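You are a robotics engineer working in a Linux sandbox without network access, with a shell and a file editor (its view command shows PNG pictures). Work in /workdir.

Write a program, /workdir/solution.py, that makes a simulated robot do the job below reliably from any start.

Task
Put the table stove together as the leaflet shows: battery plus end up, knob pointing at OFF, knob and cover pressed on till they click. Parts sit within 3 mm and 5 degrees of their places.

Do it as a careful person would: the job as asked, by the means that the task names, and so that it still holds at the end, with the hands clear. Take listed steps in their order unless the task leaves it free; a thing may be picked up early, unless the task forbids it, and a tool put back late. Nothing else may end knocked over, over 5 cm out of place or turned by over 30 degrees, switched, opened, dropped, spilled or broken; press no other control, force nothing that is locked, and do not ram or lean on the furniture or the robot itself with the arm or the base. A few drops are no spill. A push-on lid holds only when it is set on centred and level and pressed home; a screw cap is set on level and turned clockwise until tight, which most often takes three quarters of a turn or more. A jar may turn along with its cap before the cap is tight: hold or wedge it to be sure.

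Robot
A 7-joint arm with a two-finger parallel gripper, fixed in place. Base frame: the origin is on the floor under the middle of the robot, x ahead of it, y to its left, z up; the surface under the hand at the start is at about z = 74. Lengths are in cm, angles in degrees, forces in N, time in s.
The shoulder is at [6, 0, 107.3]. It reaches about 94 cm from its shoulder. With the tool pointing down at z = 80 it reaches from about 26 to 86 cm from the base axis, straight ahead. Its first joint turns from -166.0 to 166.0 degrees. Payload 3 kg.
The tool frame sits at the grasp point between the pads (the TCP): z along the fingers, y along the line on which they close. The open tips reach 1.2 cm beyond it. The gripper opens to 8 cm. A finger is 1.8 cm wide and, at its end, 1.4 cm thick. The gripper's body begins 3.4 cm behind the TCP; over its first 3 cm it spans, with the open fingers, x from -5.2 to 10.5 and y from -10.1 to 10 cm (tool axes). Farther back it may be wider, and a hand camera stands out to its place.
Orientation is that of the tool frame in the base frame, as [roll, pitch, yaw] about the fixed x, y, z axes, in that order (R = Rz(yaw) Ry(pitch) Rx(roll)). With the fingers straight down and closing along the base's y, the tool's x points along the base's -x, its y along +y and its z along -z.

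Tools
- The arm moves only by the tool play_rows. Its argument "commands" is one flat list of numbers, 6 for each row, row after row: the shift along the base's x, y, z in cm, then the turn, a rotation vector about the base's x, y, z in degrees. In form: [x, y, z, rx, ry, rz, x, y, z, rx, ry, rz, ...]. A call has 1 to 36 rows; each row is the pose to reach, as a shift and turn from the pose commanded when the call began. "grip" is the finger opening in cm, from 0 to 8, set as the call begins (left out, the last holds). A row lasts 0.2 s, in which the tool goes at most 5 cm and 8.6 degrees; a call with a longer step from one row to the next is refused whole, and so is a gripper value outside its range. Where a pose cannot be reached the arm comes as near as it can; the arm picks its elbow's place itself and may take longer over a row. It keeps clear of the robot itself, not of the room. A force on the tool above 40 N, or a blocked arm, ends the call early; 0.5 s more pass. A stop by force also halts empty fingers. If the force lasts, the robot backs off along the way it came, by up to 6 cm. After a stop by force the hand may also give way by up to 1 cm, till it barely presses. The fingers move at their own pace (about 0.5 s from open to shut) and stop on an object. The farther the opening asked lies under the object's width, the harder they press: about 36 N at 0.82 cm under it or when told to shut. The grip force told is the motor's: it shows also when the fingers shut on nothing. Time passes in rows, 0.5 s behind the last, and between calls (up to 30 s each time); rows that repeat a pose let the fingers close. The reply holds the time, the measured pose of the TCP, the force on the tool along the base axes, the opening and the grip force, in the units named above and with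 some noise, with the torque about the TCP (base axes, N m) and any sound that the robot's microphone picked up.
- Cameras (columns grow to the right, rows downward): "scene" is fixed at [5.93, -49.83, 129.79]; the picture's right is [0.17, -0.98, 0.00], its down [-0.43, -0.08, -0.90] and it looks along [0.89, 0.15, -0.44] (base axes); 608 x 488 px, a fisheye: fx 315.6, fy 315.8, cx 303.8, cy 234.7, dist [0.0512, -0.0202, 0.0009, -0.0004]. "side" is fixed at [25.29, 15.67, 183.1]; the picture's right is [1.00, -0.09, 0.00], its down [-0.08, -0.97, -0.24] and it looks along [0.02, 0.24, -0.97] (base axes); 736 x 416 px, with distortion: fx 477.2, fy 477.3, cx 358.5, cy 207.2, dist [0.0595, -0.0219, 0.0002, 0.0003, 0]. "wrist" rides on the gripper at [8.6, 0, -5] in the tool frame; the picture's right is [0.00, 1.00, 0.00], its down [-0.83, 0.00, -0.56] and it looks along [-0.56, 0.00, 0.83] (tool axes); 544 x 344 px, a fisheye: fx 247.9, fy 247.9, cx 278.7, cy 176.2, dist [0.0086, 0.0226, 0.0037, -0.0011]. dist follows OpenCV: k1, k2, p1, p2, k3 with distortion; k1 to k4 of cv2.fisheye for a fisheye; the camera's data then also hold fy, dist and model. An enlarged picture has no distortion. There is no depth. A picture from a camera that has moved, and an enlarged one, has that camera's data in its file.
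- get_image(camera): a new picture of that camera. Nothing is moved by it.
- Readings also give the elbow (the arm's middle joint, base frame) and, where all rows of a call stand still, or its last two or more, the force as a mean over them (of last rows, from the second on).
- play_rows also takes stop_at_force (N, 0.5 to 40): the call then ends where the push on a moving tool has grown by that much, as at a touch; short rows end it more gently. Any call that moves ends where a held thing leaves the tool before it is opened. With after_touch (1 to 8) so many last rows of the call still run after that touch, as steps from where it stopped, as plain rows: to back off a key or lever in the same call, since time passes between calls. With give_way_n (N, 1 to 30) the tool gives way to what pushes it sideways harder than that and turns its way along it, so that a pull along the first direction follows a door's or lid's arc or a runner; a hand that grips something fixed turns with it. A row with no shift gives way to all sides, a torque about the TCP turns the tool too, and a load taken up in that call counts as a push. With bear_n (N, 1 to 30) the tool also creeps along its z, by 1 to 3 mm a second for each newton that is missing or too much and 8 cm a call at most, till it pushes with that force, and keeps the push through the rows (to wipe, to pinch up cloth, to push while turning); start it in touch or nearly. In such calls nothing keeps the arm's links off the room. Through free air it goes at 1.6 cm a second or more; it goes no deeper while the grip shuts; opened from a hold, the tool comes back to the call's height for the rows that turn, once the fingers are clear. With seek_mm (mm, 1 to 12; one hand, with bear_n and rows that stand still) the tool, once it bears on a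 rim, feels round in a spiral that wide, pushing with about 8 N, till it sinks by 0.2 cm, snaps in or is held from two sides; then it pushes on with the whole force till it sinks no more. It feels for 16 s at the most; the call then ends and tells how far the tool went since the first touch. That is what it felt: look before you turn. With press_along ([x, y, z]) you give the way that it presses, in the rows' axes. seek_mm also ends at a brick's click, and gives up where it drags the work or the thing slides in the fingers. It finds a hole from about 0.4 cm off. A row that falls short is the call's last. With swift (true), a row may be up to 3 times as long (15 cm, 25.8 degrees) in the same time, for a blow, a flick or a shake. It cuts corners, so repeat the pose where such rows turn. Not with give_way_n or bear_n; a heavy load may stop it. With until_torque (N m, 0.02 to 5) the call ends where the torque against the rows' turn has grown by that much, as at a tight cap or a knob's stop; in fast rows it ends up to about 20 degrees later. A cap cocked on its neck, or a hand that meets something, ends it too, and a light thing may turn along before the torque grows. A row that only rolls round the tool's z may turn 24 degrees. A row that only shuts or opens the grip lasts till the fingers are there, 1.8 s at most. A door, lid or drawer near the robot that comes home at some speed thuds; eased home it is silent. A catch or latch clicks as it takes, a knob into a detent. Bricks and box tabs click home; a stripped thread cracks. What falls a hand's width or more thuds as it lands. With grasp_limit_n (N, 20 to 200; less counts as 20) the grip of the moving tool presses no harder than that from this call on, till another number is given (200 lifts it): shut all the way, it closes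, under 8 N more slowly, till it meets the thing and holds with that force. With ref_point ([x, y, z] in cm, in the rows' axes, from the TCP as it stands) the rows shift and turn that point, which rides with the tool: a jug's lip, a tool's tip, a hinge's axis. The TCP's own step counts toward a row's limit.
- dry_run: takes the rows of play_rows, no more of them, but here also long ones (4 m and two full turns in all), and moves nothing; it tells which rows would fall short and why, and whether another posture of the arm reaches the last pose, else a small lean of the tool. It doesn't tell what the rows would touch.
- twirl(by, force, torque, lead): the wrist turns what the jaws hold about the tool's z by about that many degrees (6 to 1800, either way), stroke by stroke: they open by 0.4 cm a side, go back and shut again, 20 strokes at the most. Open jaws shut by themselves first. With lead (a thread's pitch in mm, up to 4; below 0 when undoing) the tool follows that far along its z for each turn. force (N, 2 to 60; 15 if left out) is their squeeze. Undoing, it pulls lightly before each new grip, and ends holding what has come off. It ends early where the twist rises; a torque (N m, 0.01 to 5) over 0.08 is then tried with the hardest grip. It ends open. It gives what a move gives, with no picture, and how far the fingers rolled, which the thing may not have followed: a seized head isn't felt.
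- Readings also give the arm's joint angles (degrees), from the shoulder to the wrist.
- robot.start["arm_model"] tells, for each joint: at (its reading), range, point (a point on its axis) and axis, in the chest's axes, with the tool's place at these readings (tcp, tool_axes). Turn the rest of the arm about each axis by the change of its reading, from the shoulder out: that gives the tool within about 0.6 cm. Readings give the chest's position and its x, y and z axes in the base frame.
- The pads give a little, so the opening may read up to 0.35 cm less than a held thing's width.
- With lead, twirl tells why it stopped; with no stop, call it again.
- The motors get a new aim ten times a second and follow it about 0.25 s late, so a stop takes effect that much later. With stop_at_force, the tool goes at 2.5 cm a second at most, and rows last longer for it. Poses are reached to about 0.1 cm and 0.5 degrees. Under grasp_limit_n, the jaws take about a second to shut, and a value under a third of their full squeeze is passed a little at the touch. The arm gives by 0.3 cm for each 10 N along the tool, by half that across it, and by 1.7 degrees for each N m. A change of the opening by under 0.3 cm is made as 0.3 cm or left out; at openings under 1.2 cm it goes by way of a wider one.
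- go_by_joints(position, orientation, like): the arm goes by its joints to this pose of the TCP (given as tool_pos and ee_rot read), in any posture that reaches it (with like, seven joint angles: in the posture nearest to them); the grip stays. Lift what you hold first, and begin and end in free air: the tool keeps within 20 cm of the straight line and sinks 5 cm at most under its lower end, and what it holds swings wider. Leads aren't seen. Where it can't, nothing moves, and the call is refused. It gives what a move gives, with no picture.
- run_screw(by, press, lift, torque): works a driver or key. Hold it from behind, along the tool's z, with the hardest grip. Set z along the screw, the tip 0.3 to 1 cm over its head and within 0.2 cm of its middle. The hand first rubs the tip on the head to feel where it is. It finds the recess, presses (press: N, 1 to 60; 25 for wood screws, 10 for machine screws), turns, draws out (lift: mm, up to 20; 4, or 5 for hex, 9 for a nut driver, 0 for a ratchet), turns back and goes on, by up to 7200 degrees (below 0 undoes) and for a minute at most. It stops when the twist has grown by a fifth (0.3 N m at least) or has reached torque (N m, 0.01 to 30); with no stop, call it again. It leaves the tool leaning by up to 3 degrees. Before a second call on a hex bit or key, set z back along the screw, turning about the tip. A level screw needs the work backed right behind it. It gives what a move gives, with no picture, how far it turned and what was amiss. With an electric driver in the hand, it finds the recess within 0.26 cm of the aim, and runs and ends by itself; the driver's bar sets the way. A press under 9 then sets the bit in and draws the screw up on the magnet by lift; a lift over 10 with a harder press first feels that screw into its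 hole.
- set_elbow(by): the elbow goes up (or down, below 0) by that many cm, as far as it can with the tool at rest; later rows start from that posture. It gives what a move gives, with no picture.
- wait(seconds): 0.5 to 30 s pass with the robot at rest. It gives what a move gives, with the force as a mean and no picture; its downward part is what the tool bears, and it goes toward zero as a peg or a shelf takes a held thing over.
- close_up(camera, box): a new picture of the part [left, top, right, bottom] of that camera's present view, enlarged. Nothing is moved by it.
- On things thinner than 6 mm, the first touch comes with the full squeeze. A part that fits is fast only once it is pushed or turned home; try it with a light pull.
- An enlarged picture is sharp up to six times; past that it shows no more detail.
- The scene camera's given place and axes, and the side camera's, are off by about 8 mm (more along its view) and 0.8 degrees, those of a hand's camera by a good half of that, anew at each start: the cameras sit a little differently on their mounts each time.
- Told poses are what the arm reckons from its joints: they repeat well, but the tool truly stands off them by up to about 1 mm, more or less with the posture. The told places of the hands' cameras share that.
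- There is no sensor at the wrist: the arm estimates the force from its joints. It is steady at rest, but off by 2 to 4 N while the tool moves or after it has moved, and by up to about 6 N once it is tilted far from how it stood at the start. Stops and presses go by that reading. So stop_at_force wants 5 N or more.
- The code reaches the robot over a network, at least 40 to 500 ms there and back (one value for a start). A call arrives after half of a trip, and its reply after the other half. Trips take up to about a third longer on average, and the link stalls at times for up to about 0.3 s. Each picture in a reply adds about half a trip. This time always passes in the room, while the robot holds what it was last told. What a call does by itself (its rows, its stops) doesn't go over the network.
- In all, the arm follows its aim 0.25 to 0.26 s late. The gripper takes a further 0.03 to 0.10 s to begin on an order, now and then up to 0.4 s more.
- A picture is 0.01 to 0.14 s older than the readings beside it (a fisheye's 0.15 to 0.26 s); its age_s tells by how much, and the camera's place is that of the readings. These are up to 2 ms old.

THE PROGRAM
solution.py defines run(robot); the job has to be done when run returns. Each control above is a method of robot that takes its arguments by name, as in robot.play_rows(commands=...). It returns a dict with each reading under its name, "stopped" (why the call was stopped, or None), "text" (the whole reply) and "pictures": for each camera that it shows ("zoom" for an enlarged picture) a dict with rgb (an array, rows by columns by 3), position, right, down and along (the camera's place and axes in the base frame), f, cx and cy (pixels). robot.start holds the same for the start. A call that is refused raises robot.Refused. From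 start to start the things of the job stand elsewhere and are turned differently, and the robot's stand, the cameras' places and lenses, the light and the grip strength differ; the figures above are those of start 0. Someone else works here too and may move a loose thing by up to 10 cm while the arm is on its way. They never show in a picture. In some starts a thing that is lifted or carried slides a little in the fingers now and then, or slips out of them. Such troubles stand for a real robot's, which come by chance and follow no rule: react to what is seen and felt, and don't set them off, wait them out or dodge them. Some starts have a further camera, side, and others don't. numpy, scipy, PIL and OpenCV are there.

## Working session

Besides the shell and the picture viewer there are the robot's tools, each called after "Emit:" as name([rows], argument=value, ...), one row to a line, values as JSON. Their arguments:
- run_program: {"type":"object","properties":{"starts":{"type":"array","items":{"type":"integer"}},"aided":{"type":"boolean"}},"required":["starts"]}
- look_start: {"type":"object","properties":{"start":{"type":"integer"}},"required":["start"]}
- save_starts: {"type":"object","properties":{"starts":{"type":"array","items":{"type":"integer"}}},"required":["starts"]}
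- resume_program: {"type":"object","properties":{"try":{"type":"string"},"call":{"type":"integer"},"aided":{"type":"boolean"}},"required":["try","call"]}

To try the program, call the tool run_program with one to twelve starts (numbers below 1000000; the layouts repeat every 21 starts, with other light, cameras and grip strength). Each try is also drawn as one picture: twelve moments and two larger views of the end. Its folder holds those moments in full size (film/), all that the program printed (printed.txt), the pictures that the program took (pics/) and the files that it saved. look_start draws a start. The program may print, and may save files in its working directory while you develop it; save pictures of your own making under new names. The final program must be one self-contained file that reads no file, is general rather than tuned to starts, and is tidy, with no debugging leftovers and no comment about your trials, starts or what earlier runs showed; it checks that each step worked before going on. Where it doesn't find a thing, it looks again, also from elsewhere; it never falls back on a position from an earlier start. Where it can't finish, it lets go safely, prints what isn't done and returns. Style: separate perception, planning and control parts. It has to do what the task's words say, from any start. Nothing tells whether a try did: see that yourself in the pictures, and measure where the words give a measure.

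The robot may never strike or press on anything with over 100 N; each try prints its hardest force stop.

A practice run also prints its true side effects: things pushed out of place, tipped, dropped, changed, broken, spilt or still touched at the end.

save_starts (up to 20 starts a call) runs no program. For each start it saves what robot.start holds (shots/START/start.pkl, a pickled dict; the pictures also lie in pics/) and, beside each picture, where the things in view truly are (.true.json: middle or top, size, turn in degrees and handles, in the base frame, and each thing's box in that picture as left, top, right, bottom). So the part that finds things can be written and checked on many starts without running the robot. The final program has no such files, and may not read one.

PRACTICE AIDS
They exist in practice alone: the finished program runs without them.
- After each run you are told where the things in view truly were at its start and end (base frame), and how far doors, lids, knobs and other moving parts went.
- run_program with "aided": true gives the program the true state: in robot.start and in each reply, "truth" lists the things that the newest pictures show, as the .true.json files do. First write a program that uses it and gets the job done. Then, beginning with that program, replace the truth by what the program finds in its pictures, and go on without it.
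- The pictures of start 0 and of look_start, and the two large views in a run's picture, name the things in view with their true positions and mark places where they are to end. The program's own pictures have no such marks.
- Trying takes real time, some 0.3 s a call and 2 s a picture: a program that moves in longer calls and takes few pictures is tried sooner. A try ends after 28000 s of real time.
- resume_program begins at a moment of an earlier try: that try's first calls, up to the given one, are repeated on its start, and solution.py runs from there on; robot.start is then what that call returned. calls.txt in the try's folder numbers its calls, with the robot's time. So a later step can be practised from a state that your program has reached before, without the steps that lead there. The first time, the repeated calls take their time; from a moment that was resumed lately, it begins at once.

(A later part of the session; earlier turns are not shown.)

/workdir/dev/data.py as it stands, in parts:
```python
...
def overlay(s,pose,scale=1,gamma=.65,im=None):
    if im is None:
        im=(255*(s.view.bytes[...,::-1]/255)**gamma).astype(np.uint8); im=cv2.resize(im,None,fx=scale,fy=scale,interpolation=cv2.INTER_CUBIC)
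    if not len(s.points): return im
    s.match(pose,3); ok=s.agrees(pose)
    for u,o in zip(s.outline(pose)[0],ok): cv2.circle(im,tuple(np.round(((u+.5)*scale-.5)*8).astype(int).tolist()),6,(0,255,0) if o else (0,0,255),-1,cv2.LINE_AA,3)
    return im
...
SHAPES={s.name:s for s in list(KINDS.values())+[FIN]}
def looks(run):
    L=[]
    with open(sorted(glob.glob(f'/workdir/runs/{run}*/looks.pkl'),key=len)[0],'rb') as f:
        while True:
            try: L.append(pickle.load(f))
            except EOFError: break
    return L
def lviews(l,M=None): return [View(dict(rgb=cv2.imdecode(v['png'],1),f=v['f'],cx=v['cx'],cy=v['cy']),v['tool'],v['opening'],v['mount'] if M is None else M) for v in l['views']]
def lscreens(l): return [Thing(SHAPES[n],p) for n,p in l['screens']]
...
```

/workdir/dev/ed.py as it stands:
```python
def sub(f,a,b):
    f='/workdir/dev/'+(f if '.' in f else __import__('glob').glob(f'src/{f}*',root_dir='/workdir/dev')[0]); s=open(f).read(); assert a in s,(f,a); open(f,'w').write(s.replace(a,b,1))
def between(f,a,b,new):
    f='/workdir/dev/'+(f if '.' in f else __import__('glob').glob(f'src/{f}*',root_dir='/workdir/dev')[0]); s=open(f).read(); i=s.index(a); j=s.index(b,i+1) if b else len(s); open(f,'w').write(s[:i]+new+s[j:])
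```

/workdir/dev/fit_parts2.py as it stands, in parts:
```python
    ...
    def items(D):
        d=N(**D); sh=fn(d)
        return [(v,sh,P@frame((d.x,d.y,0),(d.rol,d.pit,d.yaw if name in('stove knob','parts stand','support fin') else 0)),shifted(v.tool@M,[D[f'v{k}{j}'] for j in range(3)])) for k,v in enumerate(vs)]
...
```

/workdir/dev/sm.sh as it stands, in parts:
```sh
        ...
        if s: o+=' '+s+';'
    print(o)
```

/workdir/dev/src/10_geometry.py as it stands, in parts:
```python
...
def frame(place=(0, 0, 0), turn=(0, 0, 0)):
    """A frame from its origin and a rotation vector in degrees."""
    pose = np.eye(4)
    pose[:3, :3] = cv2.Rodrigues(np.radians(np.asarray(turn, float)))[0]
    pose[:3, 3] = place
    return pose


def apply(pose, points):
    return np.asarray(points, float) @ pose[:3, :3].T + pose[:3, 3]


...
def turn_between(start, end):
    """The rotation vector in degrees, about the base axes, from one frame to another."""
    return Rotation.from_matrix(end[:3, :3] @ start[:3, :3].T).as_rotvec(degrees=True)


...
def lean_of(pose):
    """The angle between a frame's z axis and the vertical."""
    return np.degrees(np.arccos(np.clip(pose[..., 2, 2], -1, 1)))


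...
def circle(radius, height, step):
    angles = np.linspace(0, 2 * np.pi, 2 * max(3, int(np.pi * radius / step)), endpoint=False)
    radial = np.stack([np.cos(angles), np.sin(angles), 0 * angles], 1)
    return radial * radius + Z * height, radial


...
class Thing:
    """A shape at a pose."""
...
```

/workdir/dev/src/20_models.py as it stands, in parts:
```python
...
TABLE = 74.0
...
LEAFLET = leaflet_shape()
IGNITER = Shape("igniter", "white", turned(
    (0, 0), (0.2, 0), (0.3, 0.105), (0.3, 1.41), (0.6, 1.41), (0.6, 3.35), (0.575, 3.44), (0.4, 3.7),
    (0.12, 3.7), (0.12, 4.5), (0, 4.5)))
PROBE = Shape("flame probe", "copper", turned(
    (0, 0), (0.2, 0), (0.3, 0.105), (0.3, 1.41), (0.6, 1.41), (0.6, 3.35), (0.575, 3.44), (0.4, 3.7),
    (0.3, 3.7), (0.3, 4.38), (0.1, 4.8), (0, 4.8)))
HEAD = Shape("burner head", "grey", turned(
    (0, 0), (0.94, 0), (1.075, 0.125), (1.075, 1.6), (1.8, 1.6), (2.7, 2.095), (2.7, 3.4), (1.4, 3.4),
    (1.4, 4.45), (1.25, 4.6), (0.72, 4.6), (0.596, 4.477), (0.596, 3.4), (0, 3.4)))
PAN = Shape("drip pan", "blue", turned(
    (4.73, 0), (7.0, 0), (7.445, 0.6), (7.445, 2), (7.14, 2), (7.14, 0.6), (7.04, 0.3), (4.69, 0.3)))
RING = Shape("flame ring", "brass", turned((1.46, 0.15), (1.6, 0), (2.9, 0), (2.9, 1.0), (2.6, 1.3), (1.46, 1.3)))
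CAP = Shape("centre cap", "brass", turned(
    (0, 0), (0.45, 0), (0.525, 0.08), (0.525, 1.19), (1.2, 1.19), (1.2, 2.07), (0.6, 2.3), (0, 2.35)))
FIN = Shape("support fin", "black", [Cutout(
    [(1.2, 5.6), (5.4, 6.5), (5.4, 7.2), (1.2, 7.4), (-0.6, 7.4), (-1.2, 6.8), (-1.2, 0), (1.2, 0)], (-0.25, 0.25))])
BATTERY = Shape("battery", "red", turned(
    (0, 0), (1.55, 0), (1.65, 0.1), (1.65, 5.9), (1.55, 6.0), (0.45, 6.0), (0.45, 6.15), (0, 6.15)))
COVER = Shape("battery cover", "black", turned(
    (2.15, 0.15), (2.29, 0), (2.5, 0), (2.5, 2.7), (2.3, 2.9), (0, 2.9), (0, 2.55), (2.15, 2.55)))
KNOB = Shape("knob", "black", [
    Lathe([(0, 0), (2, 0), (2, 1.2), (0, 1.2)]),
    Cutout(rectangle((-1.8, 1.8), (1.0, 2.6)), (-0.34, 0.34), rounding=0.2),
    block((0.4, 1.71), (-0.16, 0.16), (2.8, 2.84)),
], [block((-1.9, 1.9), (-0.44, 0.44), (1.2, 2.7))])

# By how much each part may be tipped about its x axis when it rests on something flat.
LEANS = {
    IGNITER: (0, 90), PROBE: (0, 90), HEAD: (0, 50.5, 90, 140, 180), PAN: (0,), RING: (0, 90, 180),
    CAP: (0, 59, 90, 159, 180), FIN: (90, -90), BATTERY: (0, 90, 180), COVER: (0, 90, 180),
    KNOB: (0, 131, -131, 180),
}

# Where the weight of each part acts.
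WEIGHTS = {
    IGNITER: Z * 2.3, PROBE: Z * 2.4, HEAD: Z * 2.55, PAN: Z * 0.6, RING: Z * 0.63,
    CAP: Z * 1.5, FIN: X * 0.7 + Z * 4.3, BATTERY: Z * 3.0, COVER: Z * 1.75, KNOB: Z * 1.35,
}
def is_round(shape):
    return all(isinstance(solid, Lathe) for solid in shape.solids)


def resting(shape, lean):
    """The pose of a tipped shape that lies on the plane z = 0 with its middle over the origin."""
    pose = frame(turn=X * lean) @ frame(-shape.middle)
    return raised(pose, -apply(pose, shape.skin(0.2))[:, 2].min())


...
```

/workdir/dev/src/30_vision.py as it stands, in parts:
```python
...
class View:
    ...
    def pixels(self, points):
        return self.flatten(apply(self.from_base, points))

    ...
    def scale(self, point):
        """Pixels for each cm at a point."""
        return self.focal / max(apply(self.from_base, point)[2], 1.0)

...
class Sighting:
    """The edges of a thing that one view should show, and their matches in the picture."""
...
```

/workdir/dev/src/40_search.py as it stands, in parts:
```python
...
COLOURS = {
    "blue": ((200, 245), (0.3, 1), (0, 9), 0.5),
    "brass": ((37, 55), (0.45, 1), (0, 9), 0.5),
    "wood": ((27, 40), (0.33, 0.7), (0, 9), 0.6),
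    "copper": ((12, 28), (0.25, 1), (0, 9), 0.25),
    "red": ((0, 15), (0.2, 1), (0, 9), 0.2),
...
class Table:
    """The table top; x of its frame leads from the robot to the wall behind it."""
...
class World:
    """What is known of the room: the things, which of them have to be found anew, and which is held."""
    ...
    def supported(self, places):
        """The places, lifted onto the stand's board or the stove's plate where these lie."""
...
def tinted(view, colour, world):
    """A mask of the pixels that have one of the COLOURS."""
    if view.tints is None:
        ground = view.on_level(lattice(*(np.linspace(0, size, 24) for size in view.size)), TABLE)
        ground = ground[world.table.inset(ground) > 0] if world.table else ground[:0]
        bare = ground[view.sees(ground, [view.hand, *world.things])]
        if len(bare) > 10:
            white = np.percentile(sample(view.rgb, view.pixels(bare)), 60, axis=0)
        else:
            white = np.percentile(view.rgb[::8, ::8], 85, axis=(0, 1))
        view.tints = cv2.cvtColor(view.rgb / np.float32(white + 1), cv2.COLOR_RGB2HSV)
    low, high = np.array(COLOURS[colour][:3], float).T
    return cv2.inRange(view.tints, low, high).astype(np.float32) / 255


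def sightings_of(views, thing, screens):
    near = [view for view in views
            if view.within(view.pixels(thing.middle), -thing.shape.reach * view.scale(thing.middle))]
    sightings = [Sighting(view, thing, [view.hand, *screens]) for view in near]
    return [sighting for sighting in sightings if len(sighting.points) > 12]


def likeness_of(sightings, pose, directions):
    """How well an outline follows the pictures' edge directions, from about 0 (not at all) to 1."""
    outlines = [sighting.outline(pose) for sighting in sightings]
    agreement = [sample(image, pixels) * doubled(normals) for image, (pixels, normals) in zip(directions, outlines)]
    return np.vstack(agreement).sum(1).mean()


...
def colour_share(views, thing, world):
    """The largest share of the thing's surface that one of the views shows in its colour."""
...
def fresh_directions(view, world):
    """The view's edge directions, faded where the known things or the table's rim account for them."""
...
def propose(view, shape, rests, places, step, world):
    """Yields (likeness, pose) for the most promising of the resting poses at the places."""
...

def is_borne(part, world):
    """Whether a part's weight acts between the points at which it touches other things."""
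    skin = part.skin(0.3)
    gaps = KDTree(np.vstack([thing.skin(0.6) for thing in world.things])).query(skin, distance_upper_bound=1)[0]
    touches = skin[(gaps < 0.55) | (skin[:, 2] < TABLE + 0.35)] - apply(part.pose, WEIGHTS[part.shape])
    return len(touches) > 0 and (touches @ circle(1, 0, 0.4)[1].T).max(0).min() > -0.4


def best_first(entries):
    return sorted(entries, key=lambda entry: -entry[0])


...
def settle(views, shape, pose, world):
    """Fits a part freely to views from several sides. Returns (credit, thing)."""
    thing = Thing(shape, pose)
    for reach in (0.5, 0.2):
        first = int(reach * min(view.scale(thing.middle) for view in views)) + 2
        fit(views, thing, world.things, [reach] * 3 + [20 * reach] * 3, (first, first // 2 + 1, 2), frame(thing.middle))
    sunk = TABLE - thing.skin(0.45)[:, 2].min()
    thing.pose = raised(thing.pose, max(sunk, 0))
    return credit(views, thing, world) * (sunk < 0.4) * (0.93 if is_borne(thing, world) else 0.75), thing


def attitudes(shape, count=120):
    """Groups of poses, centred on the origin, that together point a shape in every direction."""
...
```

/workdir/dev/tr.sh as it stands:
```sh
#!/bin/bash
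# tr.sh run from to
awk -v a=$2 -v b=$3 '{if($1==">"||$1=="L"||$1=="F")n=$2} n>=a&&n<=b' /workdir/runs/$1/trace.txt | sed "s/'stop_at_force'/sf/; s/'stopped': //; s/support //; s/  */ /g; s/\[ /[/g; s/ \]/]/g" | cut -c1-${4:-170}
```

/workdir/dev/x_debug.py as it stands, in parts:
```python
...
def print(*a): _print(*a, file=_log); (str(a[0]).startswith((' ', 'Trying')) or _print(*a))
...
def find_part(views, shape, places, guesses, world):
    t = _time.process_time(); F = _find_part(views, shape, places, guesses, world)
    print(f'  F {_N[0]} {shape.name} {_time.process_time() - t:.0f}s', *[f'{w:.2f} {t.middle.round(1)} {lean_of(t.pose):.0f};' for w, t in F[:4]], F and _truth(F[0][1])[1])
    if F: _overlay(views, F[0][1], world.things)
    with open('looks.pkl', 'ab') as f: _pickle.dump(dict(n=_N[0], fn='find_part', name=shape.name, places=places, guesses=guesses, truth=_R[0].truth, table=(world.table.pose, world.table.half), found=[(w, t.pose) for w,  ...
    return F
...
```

```bash
cd /workdir/dev; ./sm.sh 035
```

```text
== 035_start43: 82 probe SLIP; F93 0.60 0°; F101 0.61 0°; G97 probe w1.2 p0; G138 head w5.4 p0; 234 ring SLIP; F243 0.92 0°; F249 0.87 0°; G247 ring w5.8 p0; G301 cap w2.4 p-0; 516 battery SLIP; F525 0.71 0°; F532 0.81 0°; G530 battery w3.3 p-0; G575 cover w5.0 p-0; 
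 VERDICT ok;
== 035_start44: 
 VERDICT ok;
== 035_start46: F40 0.45 0°; F46 0.45 0°; F54 0.40 0°; 
 VERDICT ok;
== 035_start48: F44 0.46 0°; F52 0.63 0°; 67 stove gone; G106 probe w1.2 p0; 559 JOINTS; 
 VERDICT ok;
== 035_start49: 
 VERDICT ok;
== 035_start50: 58 stove gone; G95 probe w1.2 p-20; 438 fin no seat; G472 fin w6.6 p-40; G523 battery w3.3 p-10; 
 VERDICT ok;
== 035_start51: 187 ring SLIP; F196 0.87 0°; F202 0.84 0°; G200 ring w5.8 p-0; G241 cap w2.4 p-0; 339 arm stuck (held thing ; F358 0.07 55° !(3.9,57°); F365 0.29 103° !(8.6,57°); F372 0.14 154° !(9.9,57°); F382 0.04 175° !(11.5,57°); F392 0.17 106° !(12.0,0°); F398 0.20 149° !(9.5,57°); F409 0.10 90° !(10.2,57°); F418 0.02 7° !(4.5,57°); F426 0.59 65° !(20.9,0°); F434 0.35 124° !(20.5,0°); F440 0.18 135° !(20.3,0°); F447 0.54 74° !(20.8,0°); F453 0.41 77° !(21.2,0°); G451 fin w1.4 p15; 467 fingers missed fin; F478 0.36 27° !(19.7,0°); F484 0.42 139° !(20.2,0°); F493 0.28 90° !(20.5,0°); F501 0.35 138° !(19.7,0°); F509 0.29 106° !(20.9,0°); F517 0.15 136° !(7.8,0°); F523 0.47 57° !(20.3,0°); F534 0.33 138° !(19.6,0°); F540 0.27 79° !(22.6,0°); F547 0.25 134° !(19.6,0°); F554 0.23 135° !(20.5,0°); F560 0.33 78° !(22.5,0°); F566 0.32 100° !(20.9,0°); F574 0.38 98° !(21.2,0°); F580 0.35 138° !(20.0,0°); F589 0.33 90° !(20.6,0°); F597 0.24 149° !(19.2,0°); F604 0.20 148° !(19.5,0°); F611 0.35 56° !(39.1,0°); F617 0.41 102° !(40.3,0°); F627 0.38 91° !(40.2,0°); F635 0.28 90° !(42.2,0°); F641 0.25 90° !(42.5,57°); F647 0.24 88° !(39.5,0°); F653 0.26 90° !(39.7,0°); F659 0.25 90° !(42.7,0°); F665 0.25 90° !(42.2,0°); F672 0.20 158° !(14.2,0°); F679 0.22 60° !(19.3,0°); F687 0.26 107° !(9.9,57°); F696 0.37 106° !(46.1,0°); F704 0.16 62° !(48.9,0°); F712 0.16 69° !(56.4,0°); 708 no place to look from; F723 0.37 27°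 !(19.7,0°); F729 0.42 140° !(20.2,0°); F736 0.26 90° !(20.4,0°); F744 0.15 141° !(7.7,0°); F752 0.34 139° !(19.7,0°); F760 0.27 139° !(19.8,0°); F766 0.34 137° !(19.9,0°); F772 0.24 90° !(20.6,0°); F779 0.43 59° !(20.2,0°); F785 0.33 137° !(19.5,0°); F791 0.30 78° !(20.7,0°); F800 0.23 131° !(20.3,0°); F806 0.24 90° !(20.5,0°); F812 0.36 78° !(22.5,0°); F820 0.35 139° !(19.6,0°); F828 0.30 90° !(20.7,0°); F834 0.38 138° !(20.3,0°); F840 0.29 90° !(20.5,0°); F848 0.41 92° !(12.8,0°); F857 0.17 90° !(12.6,0°); F864 0.21 74° !(21.4,0°); F871 0.13 122° !(21.6,0°); F878 0.33 118° !(40.8,0°); F884 0.27 90° !(42.1,0°); F890 0.28 90° !(42.6,57°); F896 0.31 76° !(42.4,0°); F902 0.28 90° !(42.7,57°); F908 0.20 106° !(37.1,0°); F916 0.14 100° !(37.6,0°); 912 no place to look from; F925 0.30 24° !(19.6,0°); F931 0.43 60° !(22.3,0°); F937 0.27 102° !(19.7,0°); F947 0.34 139° !(19.8,0°); F953 0.27 70° !(20.8,0°); F959 0.43 59° !(20.2,0°); F965 0.30 66° !(20.5,0°); F973 0.22 68° !(20.5,0°); F980 0.38 78° !(22.5,0°); F994 0.39 81° !(21.3,0°); F1000 0.36 76° !(20.7,0°); F1008 0.44 140° !(20.4,0°); F1016 0.29 90° !(20.5,0°); F1024 0.35 137° !(20.4,0°); F1032 0.27 90° !(20.5,0°); F1040 0.30 102° !(8.3,57°); F1051 0.19 154° !(9.1,57°); F1057 0.14 155° !(8.9,57°); F1064 0.19 126° !(21.2,0°); F1071 0.34 102° !(39.0,0°); F1077 0.24 93° !(39.6,0°); F1083 0.28 90° !(39.6,0°); F1089 0.26 90° !(42.2,0°); F1099 0.26 90° !(42.3,57°); F1106 0.22 64° !(13.3,0°); F1114 0.15 90° !(19.8,0°); F1120 0.26 150° !(9.9,57°); F1126 0.14 108° !(10.0,57°); F1133 0.38 106° !(46.4,0°); F1141 0.18 61° !(47.6,0°); F1147 0.13 62° !(47.5,0°); F1155 -0.00 85° !(52.7,0°); F1161 0.18 111° !(50.4,0°); F1167 0.15 115° !(49.1,0°); F1174 0.05 93° !(4.2,0°); F1181 0.41 71° !(38.6,0°); F1189 0.20 71° !(38.9,0°); F1195 0.19 73°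 !(39.2,0°); F1201 0.21 108° !(36.7,0°); F1209 0.21 105° !(37.1,0°); F1215 0.20 90° !(40.6,0°); F1223 0.23 118° !(35.4,0°); F1229 0.56 72° !(33.7,0°); 1227 no room for fingers at fin; F1238 0.28 80° !(43.1,0°); F1248 0.26 127° !(38.7,0°); F1256 0.21 90° !(41.5,0°); F1262 0.19 90° !(40.8,0°); F1268 0.22 90° !(41.1,0°); F1274 0.20 90° !(40.6,0°); F1282 0.21 90° !(40.7,0°); F1290 0.50 86° !(33.4,0°); F1302 0.18 90° !(33.2,0°); F1308 0.44 74° !(39.5,0°); F1314 0.40 81° !(38.1,0°); 1312 no room for fingers at fin; F1321 0.31 107° !(39.6,0°); F1327 0.52 122° !(33.5,0°); F1337 0.24 74° !(39.4,0°); F1345 0.57 98° !(33.0,0°); 1343 no room for fingers at fin; F1352 0.25 84° !(39.9,0°); F1358 0.29 107° !(34.6,0°); F1364 0.15 104° !(34.8,0°); F1370 0.18 90° !(41.3,0°); F1376 0.37 100° !(38.5,0°); F1384 0.33 91° !(40.4,0°); F1390 0.56 74° !(33.9,0°); F1396 0.25 78° !(33.6,0°); F1402 0.04 59° !(33.5,0°); F1408 0.13 103° !(37.6,0°); F1414 0.50 100° !(33.6,0°); F1420 0.16 106° !(33.2,0°); F1426 0.20 96° !(41.3,0°); F1434 0.33 57° !(39.9,57°); F1441 0.37 90° !(42.7,57°); 1439 no place to look from; F1448 0.25 82° !(40.0,0°); F1458 0.25 113° !(36.3,0°); F1464 0.13 113° !(36.8,0°); F1470 0.22 90° !(40.8,0°); F1476 0.30 90° !(40.6,0°); F1484 0.35 88° !(35.0,0°); F1490 0.44 74° !(33.6,0°); F1496 0.12 115° !(32.0,0°); F1502 0.43 63° !(38.1,0°); F1508 0.20 90° !(40.5,0°); F1514 0.20 90° !(40.7,0°); F1520 0.23 90° !(40.6,0°); F1526 0.20 90° !(40.5,0°); F1534 0.36 77° !(34.4,0°); F1540 0.21 97° !(41.2,0°); F1546 0.30 81° !(39.8,57°); F1554 0.32 87° !(34.9,0°); F1562 0.19 62° !(38.1,57°); F1568 0.26 90° !(42.2,0°); F1574 0.26 90° !(42.5,57°); F1580 0.25 96° !(45.8,0°); F1588 0.06 25° !(1.6,0°); F1594 0.12 90° !(12.7,0°); F1600 0.31 139° !(28.8,0°); F1606 0.05 41° !(27.6,0°); F1613 0.30 43° !(21.8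,0°); F1619 0.33 138° !(19.9,0°); F1626 0.17 138° !(20.0,0°); F1633 0.09 90° !(10.6,0°); F1639 0.23 91° !(27.2,0°); F1646 0.10 63° !(7.4,0°); F1652 0.28 65° !(28.6,0°); F1658 0.08 58° !(30.2,0°); F1665 0.38 71° !(56.4,0°); F1671 0.17 63° !(50.2,0°); F1677 0.09 61° !(49.9,0°); F1685 0.16 25° !(44.5,0°); F1693 0.08 24° !(44.4,0°); F1699 0.02 95° !(53.0,0°); F1706 0.21 60° !(13.3,0°); F1712 0.20 90° !(37.8,0°); F1718 0.25 103° !(19.3,0°); F1727 0.00 98° !(38.0,0°); F1733 0.04 48° !(41.5,0°); F1741 0.17 141° !(67.2,0°); 1739 no room for fingers at fin; F1750 0.31 61° !(41.3,0°); F1756 0.20 90° !(40.8,0°); F1762 0.21 90° !(40.6,0°); F1768 0.21 74° !(38.7,0°); F1774 0.15 90° !(40.8,0°); F1780 0.35 108° !(38.1,0°); F1788 0.39 99° !(38.8,0°); F1796 0.35 92° !(42.4,0°); 1794 no place to look from; F1803 0.35 98° !(39.8,0°); F1809 0.24 112° !(36.1,0°); F1819 0.17 61° !(37.1,0°); F1827 0.42 63° !(39.9,0°); F1833 0.42 69° !(39.7,0°); 1831 no room for fingers at fin; F1840 0.35 90° !(46.5,0°); F1846 0.45 59° !(38.4,0°); F1852 0.17 62° !(38.0,0°); F1860 0.41 82° !(42.3,0°); F1866 0.23 108° !(40.7,0°); F1872 0.23 80° !(36.7,0°); F1878 0.53 110° !(37.7,0°); F1884 0.39 83° !(40.0,0°); F1892 0.24 139° !(25.2,0°); F1898 0.21 161° !(3.3,0°); F1905 0.36 90° !(43.5,57°); 1903 no place to look from; F1912 0.34 90° !(45.4,0°); F1919 0.33 85° !(44.7,0°); F1925 0.17 90° !(46.4,0°); F1931 0.54 59° !(37.1,0°); F1937 0.23 104° !(40.9,0°); F1943 0.26 90° !(40.6,0°); F1950 0.54 111° !(32.5,0°); F1956 0.23 110° !(32.1,0°); F1962 0.59 84° !(35.1,0°); 1960 no room for fingers at fin; F1969 0.31 108° !(39.9,0°); F1975 0.45 80° !(37.3,0°); F1985 0.21 105° !(37.3,0°); F1991 0.31 124° !(35.9,0°); F1997 0.22 95° !(38.4,0°); F2003 0.19 90° !(40.6,0°); F2009 0.34 90° !(40.7,0°); F2019 0.36 90° !(41.1,0°); F2025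 0.56 65° !(34.0,0°); F2031 0.20 64° !(34.4,0°); F2039 0.31 111° !(39.3,0°); F2045 0.41 100° !(38.9,0°); F2051 0.54 59° !(36.4,0°); F2057 0.19 58° !(36.2,0°); 2055 no room for fingers at fin; 
 Not finished: the support fin could not be fitted. Not fitted: support fin, support fin, support fin, battery, battery cover, knob.; 
 VERDICT ['support fin 10.66 0', 'support fin 15.05 0', 'support fin 10.62 0', 'battery 50.79 0', 'battery cover 24.75 0', 'knob 14.45 15'];
```

```bash
cd /workdir/dev && sed -i 's/^    print(o)/    print(o if len(o)<1500 else o[:1100]+" ... "+o[-350:])/' sm.sh; ./tr.sh 035_start51 330 358 200 | cut -c1-200; cat > t7.py <<'E'
from data import *
run=sys.argv[1]; I=[]
L=[l for l in looks(run) if l['fn']=='find_part']
for n in map(int,sys.argv[2:]):
    l=next(l for l in L if l['n']==n); V=lviews(l); S=lscreens(l); row=[]
    for v in V[:2]:
        im=(255*(v.bytes[...,::-1]/255)**.7).astype(np.uint8).copy()
        if l['found']:
            t=Thing(SHAPES[l['name']],l['found'][0][1]); im=overlay(Sighting(v,t,S),t.pose,im=im)
        row.append(cv2.resize(im,(440,440),interpolation=cv2.INTER_AREA))
    I.append(np.vstack(row))
cv2.imwrite('/workdir/tmp/m.jpg',np.hstack(I))
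E
python t7.py 035_start51 358 365 426
```

```text
 L 331 look_at fin 0.88 [-0.06 0.03 0.01] [-0. -0. -0.1] err [0.05 -0.02 -0.01] yaw 47.0 tilt 0 0.0
 > 332 t=601 n=20 {sf: 8} [56.96 32.03 81.74] F [-0.2 0.2 1.3] w 7.96 0.1 
 L 334 look_at fin 0.87 [-0.09 -0.04 0.01] [-0. -0. -0.4] err [0.02 0.06 -0.02] yaw 47.0 tilt 0 0.0
 > 335 t=604 n=4 {'grip': 0} [56.96 32.03 81.74] F [-0.1 0.2 1.4] w 6.55 24.3 
 > 336 t=606 n=7 [56.93 31.98 83.5] F [1.3 0.2 -0.8] w 6.55 24.3 
 L 338 look_in_hand fin 0.87 [0.03 -0.02 -0.] [0. 0.1 0.4] err [0.01 0.02 -0.07] yaw 47.0 tilt 0 0.1
 L 338 look_in_hand fin 0.86 [0.03 -0.03 0.] [0.2 0.1 1.] err [-0. 0.04 -0.08] yaw 47.0 tilt 0 0.2
 > 339 t=610 n=21 {sf: 10} [54.32 36.4 84.67] F [-0.3 0.7 0.8] w 1.78 0.3 {'row 4: the held thing left the tool; the commanded pose is now the measured one'}
Trying again: the arm did not get through (stopped in row 4: the held thing left the tool; the commanded pose is now the measured one).
 > 340 t=612 n=7 [54.29 36.37 88.63] F [-0.8 -0.9 -0.1] w 0.0 17.1 
 > 341 t=614 n=5 [54.29 36.37 88.63] F [-1. -0.7 0.] w 0.0 17.1 
 > 342 t=616 n=4 {'grip': 8} [54.29 36.37 88.63] F [-1. -0.9 0.] w 8.0 0.0 
 > 343 t=622 n=22 [53.35 35.5 93.67] F [1.1 -1.1 1.2] w 8.0 0.0 J [64 24 -30 108 13 62 -9]
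 > 344 t=622 n=1 [53.36 35.5 93.66] F [1.1 -1. 1.2] w 8.0 0.1 J [64 24 -30 108 13 62 -9]
 > 347 t=627 n=12 [45.26 36.55 90.59] F [-0.2 0.1 0.3] w 8.0 0.0 J [108 20 -62 141 -9 14 62]
 L 349 fit_base parts stand 0.68 [0.1 0.03 0.04] [-0. 0. 0.2] err [-0. -0.07 -0.02] yaw -43.0 tilt 0 0.0
 L 349 on_seats fin 0.09 [0.01 -0.04 -0.] [-0.4 -0.9 0.1] err [0.17 1.64 -0.28] yaw 51.0 tilt 57 15.6
 > 350 t=630 n=0 {'by': 30} [45.24 36.56 90.59] F [-0.9 0.3 -0.6] w 8.0 0.1 {'out of reach, approached as far as the arm can': 'row 1'} J [103 17 -58 140 -18 15 69]
 > 351 t=633 n=13 [52.54 34.56 96.29] F [0. 0.9 0.] w 8.0 0.1 
 > 354 t=639 n=19 [52.69 40.57 96.29] F [-1.5 -1.3 1.7] w 8.0 0.0 J [67 22 -31 108 25 57 66]
 L 358 fit_base stove 0.82 [0.04 0.01 0.] [0.1 0. -0.4] err [0.05 0.06 -0.03] yaw -44.0 tilt 0 0.1
 L 358 fit_base parts stand 0.76 [-0.06 0.02 -0.01] [0. 0. -0.] err [0.04 -0.01 -0.03] yaw -43.0 tilt 0 0.0
 L 358 check_knocks fin 0.86 [0.01 -0. -0.01] [-0.4 -0.1 -0.1] err [0.03 -0.06 -0.02] yaw 47.0 tilt 0 0.4
 L 358 check_knocks fin 0.93 [0. -0. -0.01] [-0.5 -0.3 -0.8] err [0.11 -0.09 -0.03] yaw 47.0 tilt 0 0.6
 L 358 on_seats fin 0.25 [0.01 -0.01 -0.01] [0.4 -0.2 -0.8] err [0.66 1.53 0.33] yaw 51.0 tilt 57 14.2
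 L 358 on_seats fin 0.04 [0. 0.01 0.01] [0.4 0.4 -0.8] err [3.05 0.29 2.17] yaw 51.0 tilt 57 18.9
 L 358 on_seats fin 0.14 [0. -0.05 -0.03] [0.2 -0.3 -0.3] err [2.36 5.81 3.96] yaw 51.0 tilt 57 12.5
 L 358 on_seats fin 0.01 [-0.01 0.03 0.] [0.1 -0.1 0.4] err [5.97 3.28 2.17] yaw 51.0 tilt 57 17.9
 F 358 fin 24s 0.07 [54.4 34.5 79.3] 55; 0.05 [41.4 35.3 79.2] 90; 0.04 [41.9 35.9 79.3] 90; 0.04 [53.2 33.1 80.5] 171; {'name': 'support fin', 'centre': [53.1, 32.6, 76.2], 'size': [6.6, 0.5, 7.4], '
```

View /workdir/tmp/m.jpg

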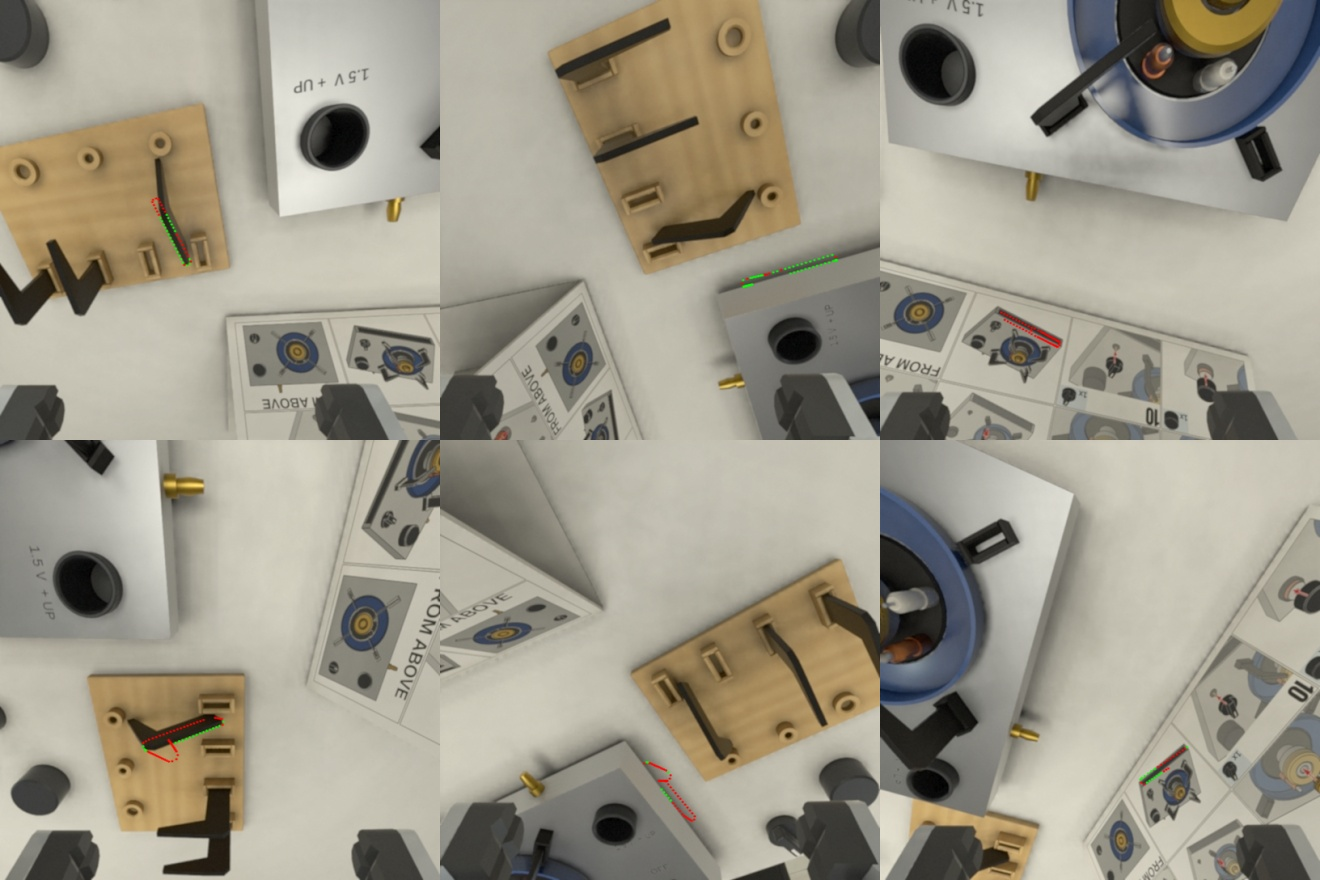

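```bash
cd /workdir/dev && grep -n "LEANS" src/*.py x_debug.py t_hunt.py | cut -c1-150; cat t_hunt.py; cat > t8.py <<'E'
from data import *
np.set_printoptions(precision=2,suppress=True,linewidth=200)
l=next(l for l in looks('035_start51') if l['fn']=='find_part' and l['n']==358); V=lviews(l); W=World(Table(*l['table']),lscreens(l))
pose=frame((53.1,32.6,76.2),Z*51)@frame(turn=Y*57)@frame(-FIN.middle); w,t=settle(V,FIN,pose,W); print(w,t.middle,lean_of(t.pose),colour_share(V,t,W),[ (s.share,likeness_of([s],t.pose,[fresh_directions(s.view,W)])) for s in sightings_of(V,t,W.things)])
shape=FIN; places=l['places']; step=shape.reach/11
places = places[np.unique(np.floor(places[:, :2] / step), axis=0, return_index=True)[1]]
places = W.supported(places) + Z * (1 + shape.reach / 4)
t0=time.time(); P=best_first([(*e,k) for k,view in enumerate(V) for rests in attitudes(shape) for e in propose(view,shape,rests,places,step,W)]); print(time.time()-t0,len(P))
for w,p,k in P[:22]: print('%.2f'%w,k,Thing(FIN,p).middle,'%.0f'%norm(turn_between(p,t.pose)),end=' | ')
R=t.pose.copy(); R[:3,3]-=t.middle
print([[round(float(e[0]),2) for e in propose(v,shape,[R],places,step,W)] for v in V], min(norm(turn_between(r,R)) for g in attitudes(FIN) for r in g))
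E
python t8.py
```

```text
src/20_models.py:85:LEANS = {
src/40_search.py:102:        parts = [thing for thing in self.things if thing.shape in LEANS and thing is not self.held]
src/40_search.py:394:    for lean in LEANS[shape]:
src/80_scout.py:175:                if max(shares, default=0) > (0.7 if thing.shape in LEANS else 0.25):
src/80_scout.py:299:        pose = self.find_on_seat(thing) if thing.shape in LEANS else self.find_base(thing)
src/80_scout.py:300:        if pose is None and thing.shape in LEANS:
x_debug.py:87:        names = {x.name: x for x in [STOVE, STAND, LEAFLET, *LEANS]}; w = j.world; _N[0] = s['n']
from data import *
import data
I=np.eye(4)
for i in map(int,sys.argv[1:]):
    D=Data(i); W=World(); wide=D.views('wide'); fine=D.views('near','far'); W.table=find_table(wide,np.array([6.,0,0])); o=f'{i:2d} '; t0=time.time()
    def rep(n,F,t):
        global o
        P=D.pose(n); good=[f for f in F if norm((f[1].pose-P)[:3,3])<(1 if n=='leaflet' else 1.)]; bad=[f for f in F if norm((f[1].pose-P)[:3,3])>1.5]
        ok=good and F[0] is good[0]
        o+=f"{'' if ok else '!!'}{n.split()[-1][:3]} {good[0][0]*100 if good else 0:.0f}/{bad[0][0]*100 if bad else 0:.0f} "+(f"({time.time()-t:.0f}s) " if time.time()-t>2 else '')
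        if not ok or (bad and bad[0][0]>good[0][0]-.1):
            for f in bad[:1]+[(0,Thing(KINDS[n],P))]:
                S=sorted(sightings_of(fine,f[1],W.things),key=lambda s:-s.share)[:1]
                for sg in S:
                    im=overlay(sg,f[1].pose,2,1); u=(sg.view.pixels(f[1].middle)*2).astype(int).clip(90,998); cv2.imwrite(f'/workdir/tmp/fp/{i}{n[:3]}{int(f[0]>0)}.png',im[u[1]-90:u[1]+90,u[0]-90:u[0]+90])
        W.things.append(F[0][1] if ok else Thing(KINDS[n],P))
    t=time.time(); F=hunt(wide,BURNER_BASE,[I],W.table.places(.3,9)+Z*PLATE,.3,W)
    v=max(wide,key=lambda v:-norm(v.pixels(F[0][1].middle)-v.centre)); th=Thing(STOVE,next(sweep(v,STOVE,spun(STOVE,I,.7),F[0][1].pose[None,:3,3],.5,v.directions,np.ones((544,544),'f')))[1]); rep('table stove',[(fit(wide,th,[]),th)]+F[1:],t)
    t=time.time(); rep('parts stand',hunt(wide,STAND,spun(STAND,I,.6),W.table.places(.6,6),.6,W),t)
    W.things+=[Thing(FIN,W.get(STAND).pose@h) for h in HOLDERS]
    t=time.time(); rep('leaflet',hunt(wide,LEAFLET,spun(LEAFLET,I,1.2,bearing(W.table.pose[:3,0])-90,40),W.table.places(1.,8),1.,W),t)
    for n in('drip pan','flame ring','battery','centre cap','battery cover','stove knob','burner head','flame probe','igniter'):
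        k=KINDS[n]; t=time.time(); P=W.vacant(W.table.places(.2)); P=P[P[:,2]<77]
        rep(n,hunt(fine+(wide if k is PAN else []),k,spun(k,I,.4) if k is KNOB else [I],P,.2,W),t)
    print(o,f'{time.time()-t0:.0f}s',flush=True)
0.06495230154385655 [53.   32.51 76.03] 50.1375650808052 0.12169528 [(np.float64(0.922077922077922), np.float64(0.6069417475855311)), (np.float64(0.9285714285714286), np.float64(0.23236155043345957))]
18.785465955734253 147
0.64 0 [53.26 32.08 77.24] 179 | 0.61 0 [53.26 32.08 77.24] 171 | 0.61 0 [52.91 32.07 77.24] 174 | 0.61 0 [55.19 34.39 77.24] 107 | 0.59 0 [52.91 31.72 77.24] 77 | 0.59 0 [53.79 32.61 77.24] 143 | 0.57 0 [53.96 33.5  77.24] 77 | 0.56 0 [52.55 52.05 76.24] 124 | 0.56 0 [52.39 31.19 77.24] 144 | 0.53 0 [51.67 51.51 76.24] 82 | 0.52 0 [52.91 32.07 77.24] 54 | 0.51 0 [54.49 32.97 77.24] 174 | 0.51 0 [41.37 37.09 81.24] 137 | 0.51 0 [53.79 32.97 77.24] 179 | 0.50 1 [57.89 47.85 76.24] 175 | 0.50 1 [56.48 47.84 76.24] 108 | 0.50 0 [54.67 33.5  77.24] 179 | 0.50 0 [52.19 52.04 76.24] 60 | 0.49 0 [52.02 32.6  77.24] 16 | 0.48 0 [53.79 32.61 77.24] 172 | 0.47 1 [42.91 42.94 81.24] 131 | 0.47 0 [52.39 31.19 77.24] 176 | [[0.18, 0.47], []] 4.08211879482442
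```

```bash
cd /workdir/dev && cat > t8.py <<'E'
from data import *
np.set_printoptions(precision=2,suppress=True,linewidth=200)
l=next(l for l in looks('035_start51') if l['fn']=='find_part' and l['n']==358); V=lviews(l); W=World(Table(*l['table']),lscreens(l))
print([t for t in l['truth'] if t['tilt']>20])
I=[]
for yaw in (51,):
  pose=frame((53.1,32.6,76.2),Z*yaw)@frame(turn=Y*57)@frame(-FIN.middle); t=Thing(FIN,pose)
  for v in V:
    tinted(v,'black',W); u=v.pixels(t.middle).astype(int); c=v.tints[u[1]-60:u[1]+60,u[0]-60:u[0]+60].reshape(-1,3); c=c[c[:,2]<.3]; print(np.percentile(c,[20,50,80],axis=0).T)
    im=overlay(Sighting(v,t,[]),pose,3); I.append(im[u[1]*3-250:u[1]*3+250,u[0]*3-250:u[0]*3+250])
cv2.imwrite('/workdir/tmp/m.jpg',np.hstack(I))
E
python t8.py
```

```text
[{'name': 'support fin', 'centre': [53.1, 32.6, 76.2], 'size': [6.6, 0.5, 7.4], 'yaw': 51.0, 'tilt': 57, 'foot_top_z': [71.4, 81.0]}]
[[33.69 35.11 37.42]
 [ 0.23  0.31  0.43]
 [ 0.13  0.17  0.26]]
[[33.24 34.84 36.21]
 [ 0.49  0.58  0.7 ]
 [ 0.1   0.12  0.17]]
```

View /workdir/tmp/m.jpg

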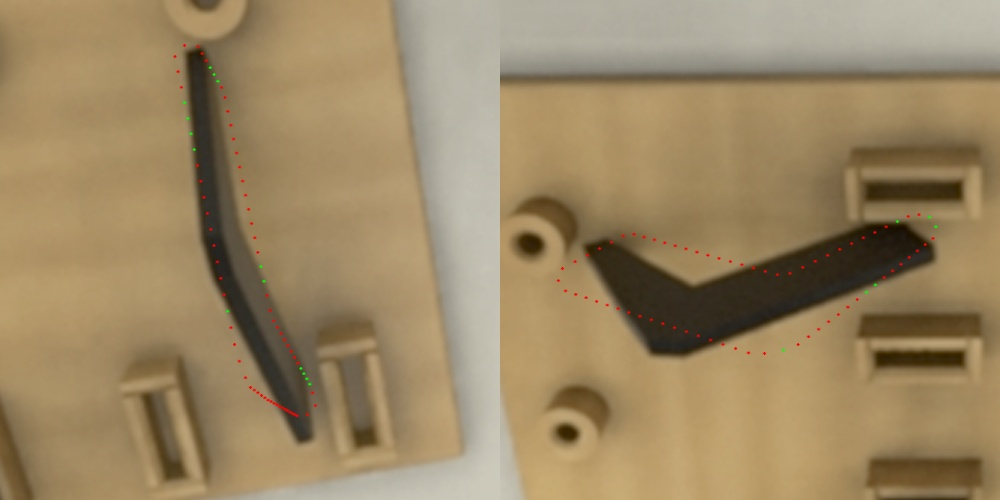

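```bash
cd /workdir/dev && cat > e3.py <<'E'
from ed import *
sub('40','''        view.tints = cv2.cvtColor(view.rgb / np.float32(white + 1), cv2.COLOR_RGB2HSV)
''','''        view.tints = cv2.cvtColor(view.rgb / np.float32(white + 1), cv2.COLOR_RGB2HSV)
        view.tints[..., 1] *= np.minimum(view.tints[..., 2] / 0.4, 1)
''')
sub('40','''"""A mask of the pixels that have one of the COLOURS."""''','''"""A mask of the pixels that have one of the COLOURS; in very dark ones a tinge counts for little."""''')
between('20','# By how much each part may be tipped','# Where the weight','''# The ways in which each part may be tipped when it rests on something flat.
TIPS = {shape: np.outer(leans, X) for shape, leans in {
    IGNITER: (0, 90), PROBE: (0, 90), HEAD: (0, 50.5, 90, 140, 180), PAN: (0,), RING: (0, 90, 180),
    CAP: (0, 59, 90, 159, 180), BATTERY: (0, 90, 180), COVER: (0, 90, 180), KNOB: (0, 131, -131, 180),
}.items()}
TIPS[FIN] = np.vstack([np.outer((90, -90), X), np.outer((0, 57, -90, 180), Y)])

''')
sub('20','def resting(shape, lean):','def resting(shape, tip):'); sub('20','frame(turn=X * lean) @ frame(-shape.middle)','frame(turn=tip) @ frame(-shape.middle)')
sub('40','''    for lean in LEANS[shape]:
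        rest = resting(shape, lean)
        rests = [rest] if is_round(shape) and lean % 180 == 0 else''','''    for tip in TIPS[shape]:
        rest = resting(shape, tip)
        rests = [rest] if is_round(shape) and norm(tip) % 180 == 0 else''')
between('40','def is_borne','def best_first','''def footing(part, world):
    """How credible it is that a part rests so: most if its weight acts between the points where it touches."""
    skin, props = part.skin(0.3), [thing.skin(0.6) for thing in world.things if thing.shape is not LEAFLET]
    gaps = KDTree(np.vstack(props)).query(skin, distance_upper_bound=1)[0]
    touches = skin[(gaps < 0.55) | (skin[:, 2] < TABLE + 0.35)] - apply(part.pose, WEIGHTS[part.shape])
    if not len(touches):
        return 0.6 if skin[:, 2].min() < TABLE + 1 or gaps.min() < 1 else 0.3
    return 0.93 if (touches @ circle(1, 0, 0.4)[1].T).max(0).min() > -0.4 else 0.75


''')
sub('40','(0.93 if is_borne(thing, world) else 0.75)','footing(thing, world)')
E
python e3.py; sed -i 's/LEANS/TIPS/g' src/*.py x_debug.py t_flip.py; cat > t_find.py <<'E'
from data import *
# re-runs recorded searches: run:n ...
for a in sys.argv[1:]:
    run,ns=a.split(':'); L=[l for l in looks(run) if l['fn']=='find_part']; o=run
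    for l in L:
        if ns!='*' and str(l['n']) not in ns.split(','): continue
        V=lviews(l); W=World(Table(*l['table']),lscreens(l)); t0=time.process_time(); F=find_part(V,SHAPES[l['name']],l['places'],l['guesses'],W)
        tr=[t for t in l['truth'] if t['name'].endswith(l['name'])]
        def ok(p):
            th=Thing(SHAPES[l['name']],p); return any(norm(th.middle-t['centre'])<.45 and abs(lean_of(p)-t['tilt'])<7 for t in tr)
        bad=[w for w,t in F if not any(norm(t.middle-x['centre'])<1.5 for x in tr)]
        o+=f" | {l['n']} {l['found'][0][0]:.2f}{'' if ok(l['found'][0][1]) else '!'}>{F[0][0]:.2f}{'' if ok(F[0][1].pose) else '!'}/{max(bad,default=0):.2f} {time.process_time()-t0:.0f}s"
    print(o,flush=True)
E
export OMP_NUM_THREADS=1; (python t_find.py 035_start51:358,365,426,447,1229,617,1588 & python t_find.py 031_start2:1043,1050,1070,606 031_start13:792,811,942 031_start20:367; wait)
```

```text
035_start51 | 358 0.07!>0.65/0.30 42s | 365 0.29!>0.62/0.30 47s | 426 0.59!>0.48!/0.48 41s | 447 0.54!>0.35!/0.35 5s | 617 0.41!>0.33!/0.33 6s | 1229 0.56!>0.38!/0.38 7s | 1588 0.06!>0.10/0.10 17s
031_start2 | 606 0.65>0.65/0.37 48s | 1043 0.72!>0.72!/0.32 83s | 1050 0.63!>0.69/0.46 13s | 1070 0.59!>0.59!/0.21 71s
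031_start13 | 792 0.55!>0.63/0.44 58s | 811 0.46>0.67/0.20 12s | 942 0.62>0.62/0.41 54s
031_start20 | 367 0.46!>0.46!/0.46 59s
```

```bash
cd /workdir/dev && python - <<'E'
from ed import *
sub('t_find.py',"        tr=[t for","""        t=F[0][1]; R=[]
        for v in V[:2]:
            im=overlay(Sighting(v,t,W.things),t.pose,2,.6); u=(v.pixels(t.middle)*2).astype(int); h=int(t.shape.reach*1.3*2*v.scale(t.middle)); R.append(cv2.resize(cv2.getRectSubPix(im,(2*h,2*h),tuple(map(float,u))),(330,330),interpolation=cv2.INTER_AREA))
        cv2.imwrite(f"/workdir/tmp/fp/{l['n']}.png",np.vstack(R))
        tr=[t for""")
E
rm -f /workdir/tmp/fp/*; export OMP_NUM_THREADS=1; (python t_find.py 035_start51:426 031_start20:367 & python t_find.py 031_start2:1043,1070; wait); python -c "
import cv2,glob,numpy as np
cv2.imwrite('/workdir/tmp/m.jpg',np.hstack([cv2.imread(f) for f in sorted(glob.glob('/workdir/tmp/fp/*'))]))"
```

```text
035_start51 | 426 0.59!>0.48!/0.48 39s
031_start20 | 367 0.46!>0.46!/0.46 60s
031_start2 | 1043 0.72!>0.72!/0.32 73s | 1070 0.59!>0.59!/0.21 59s
```

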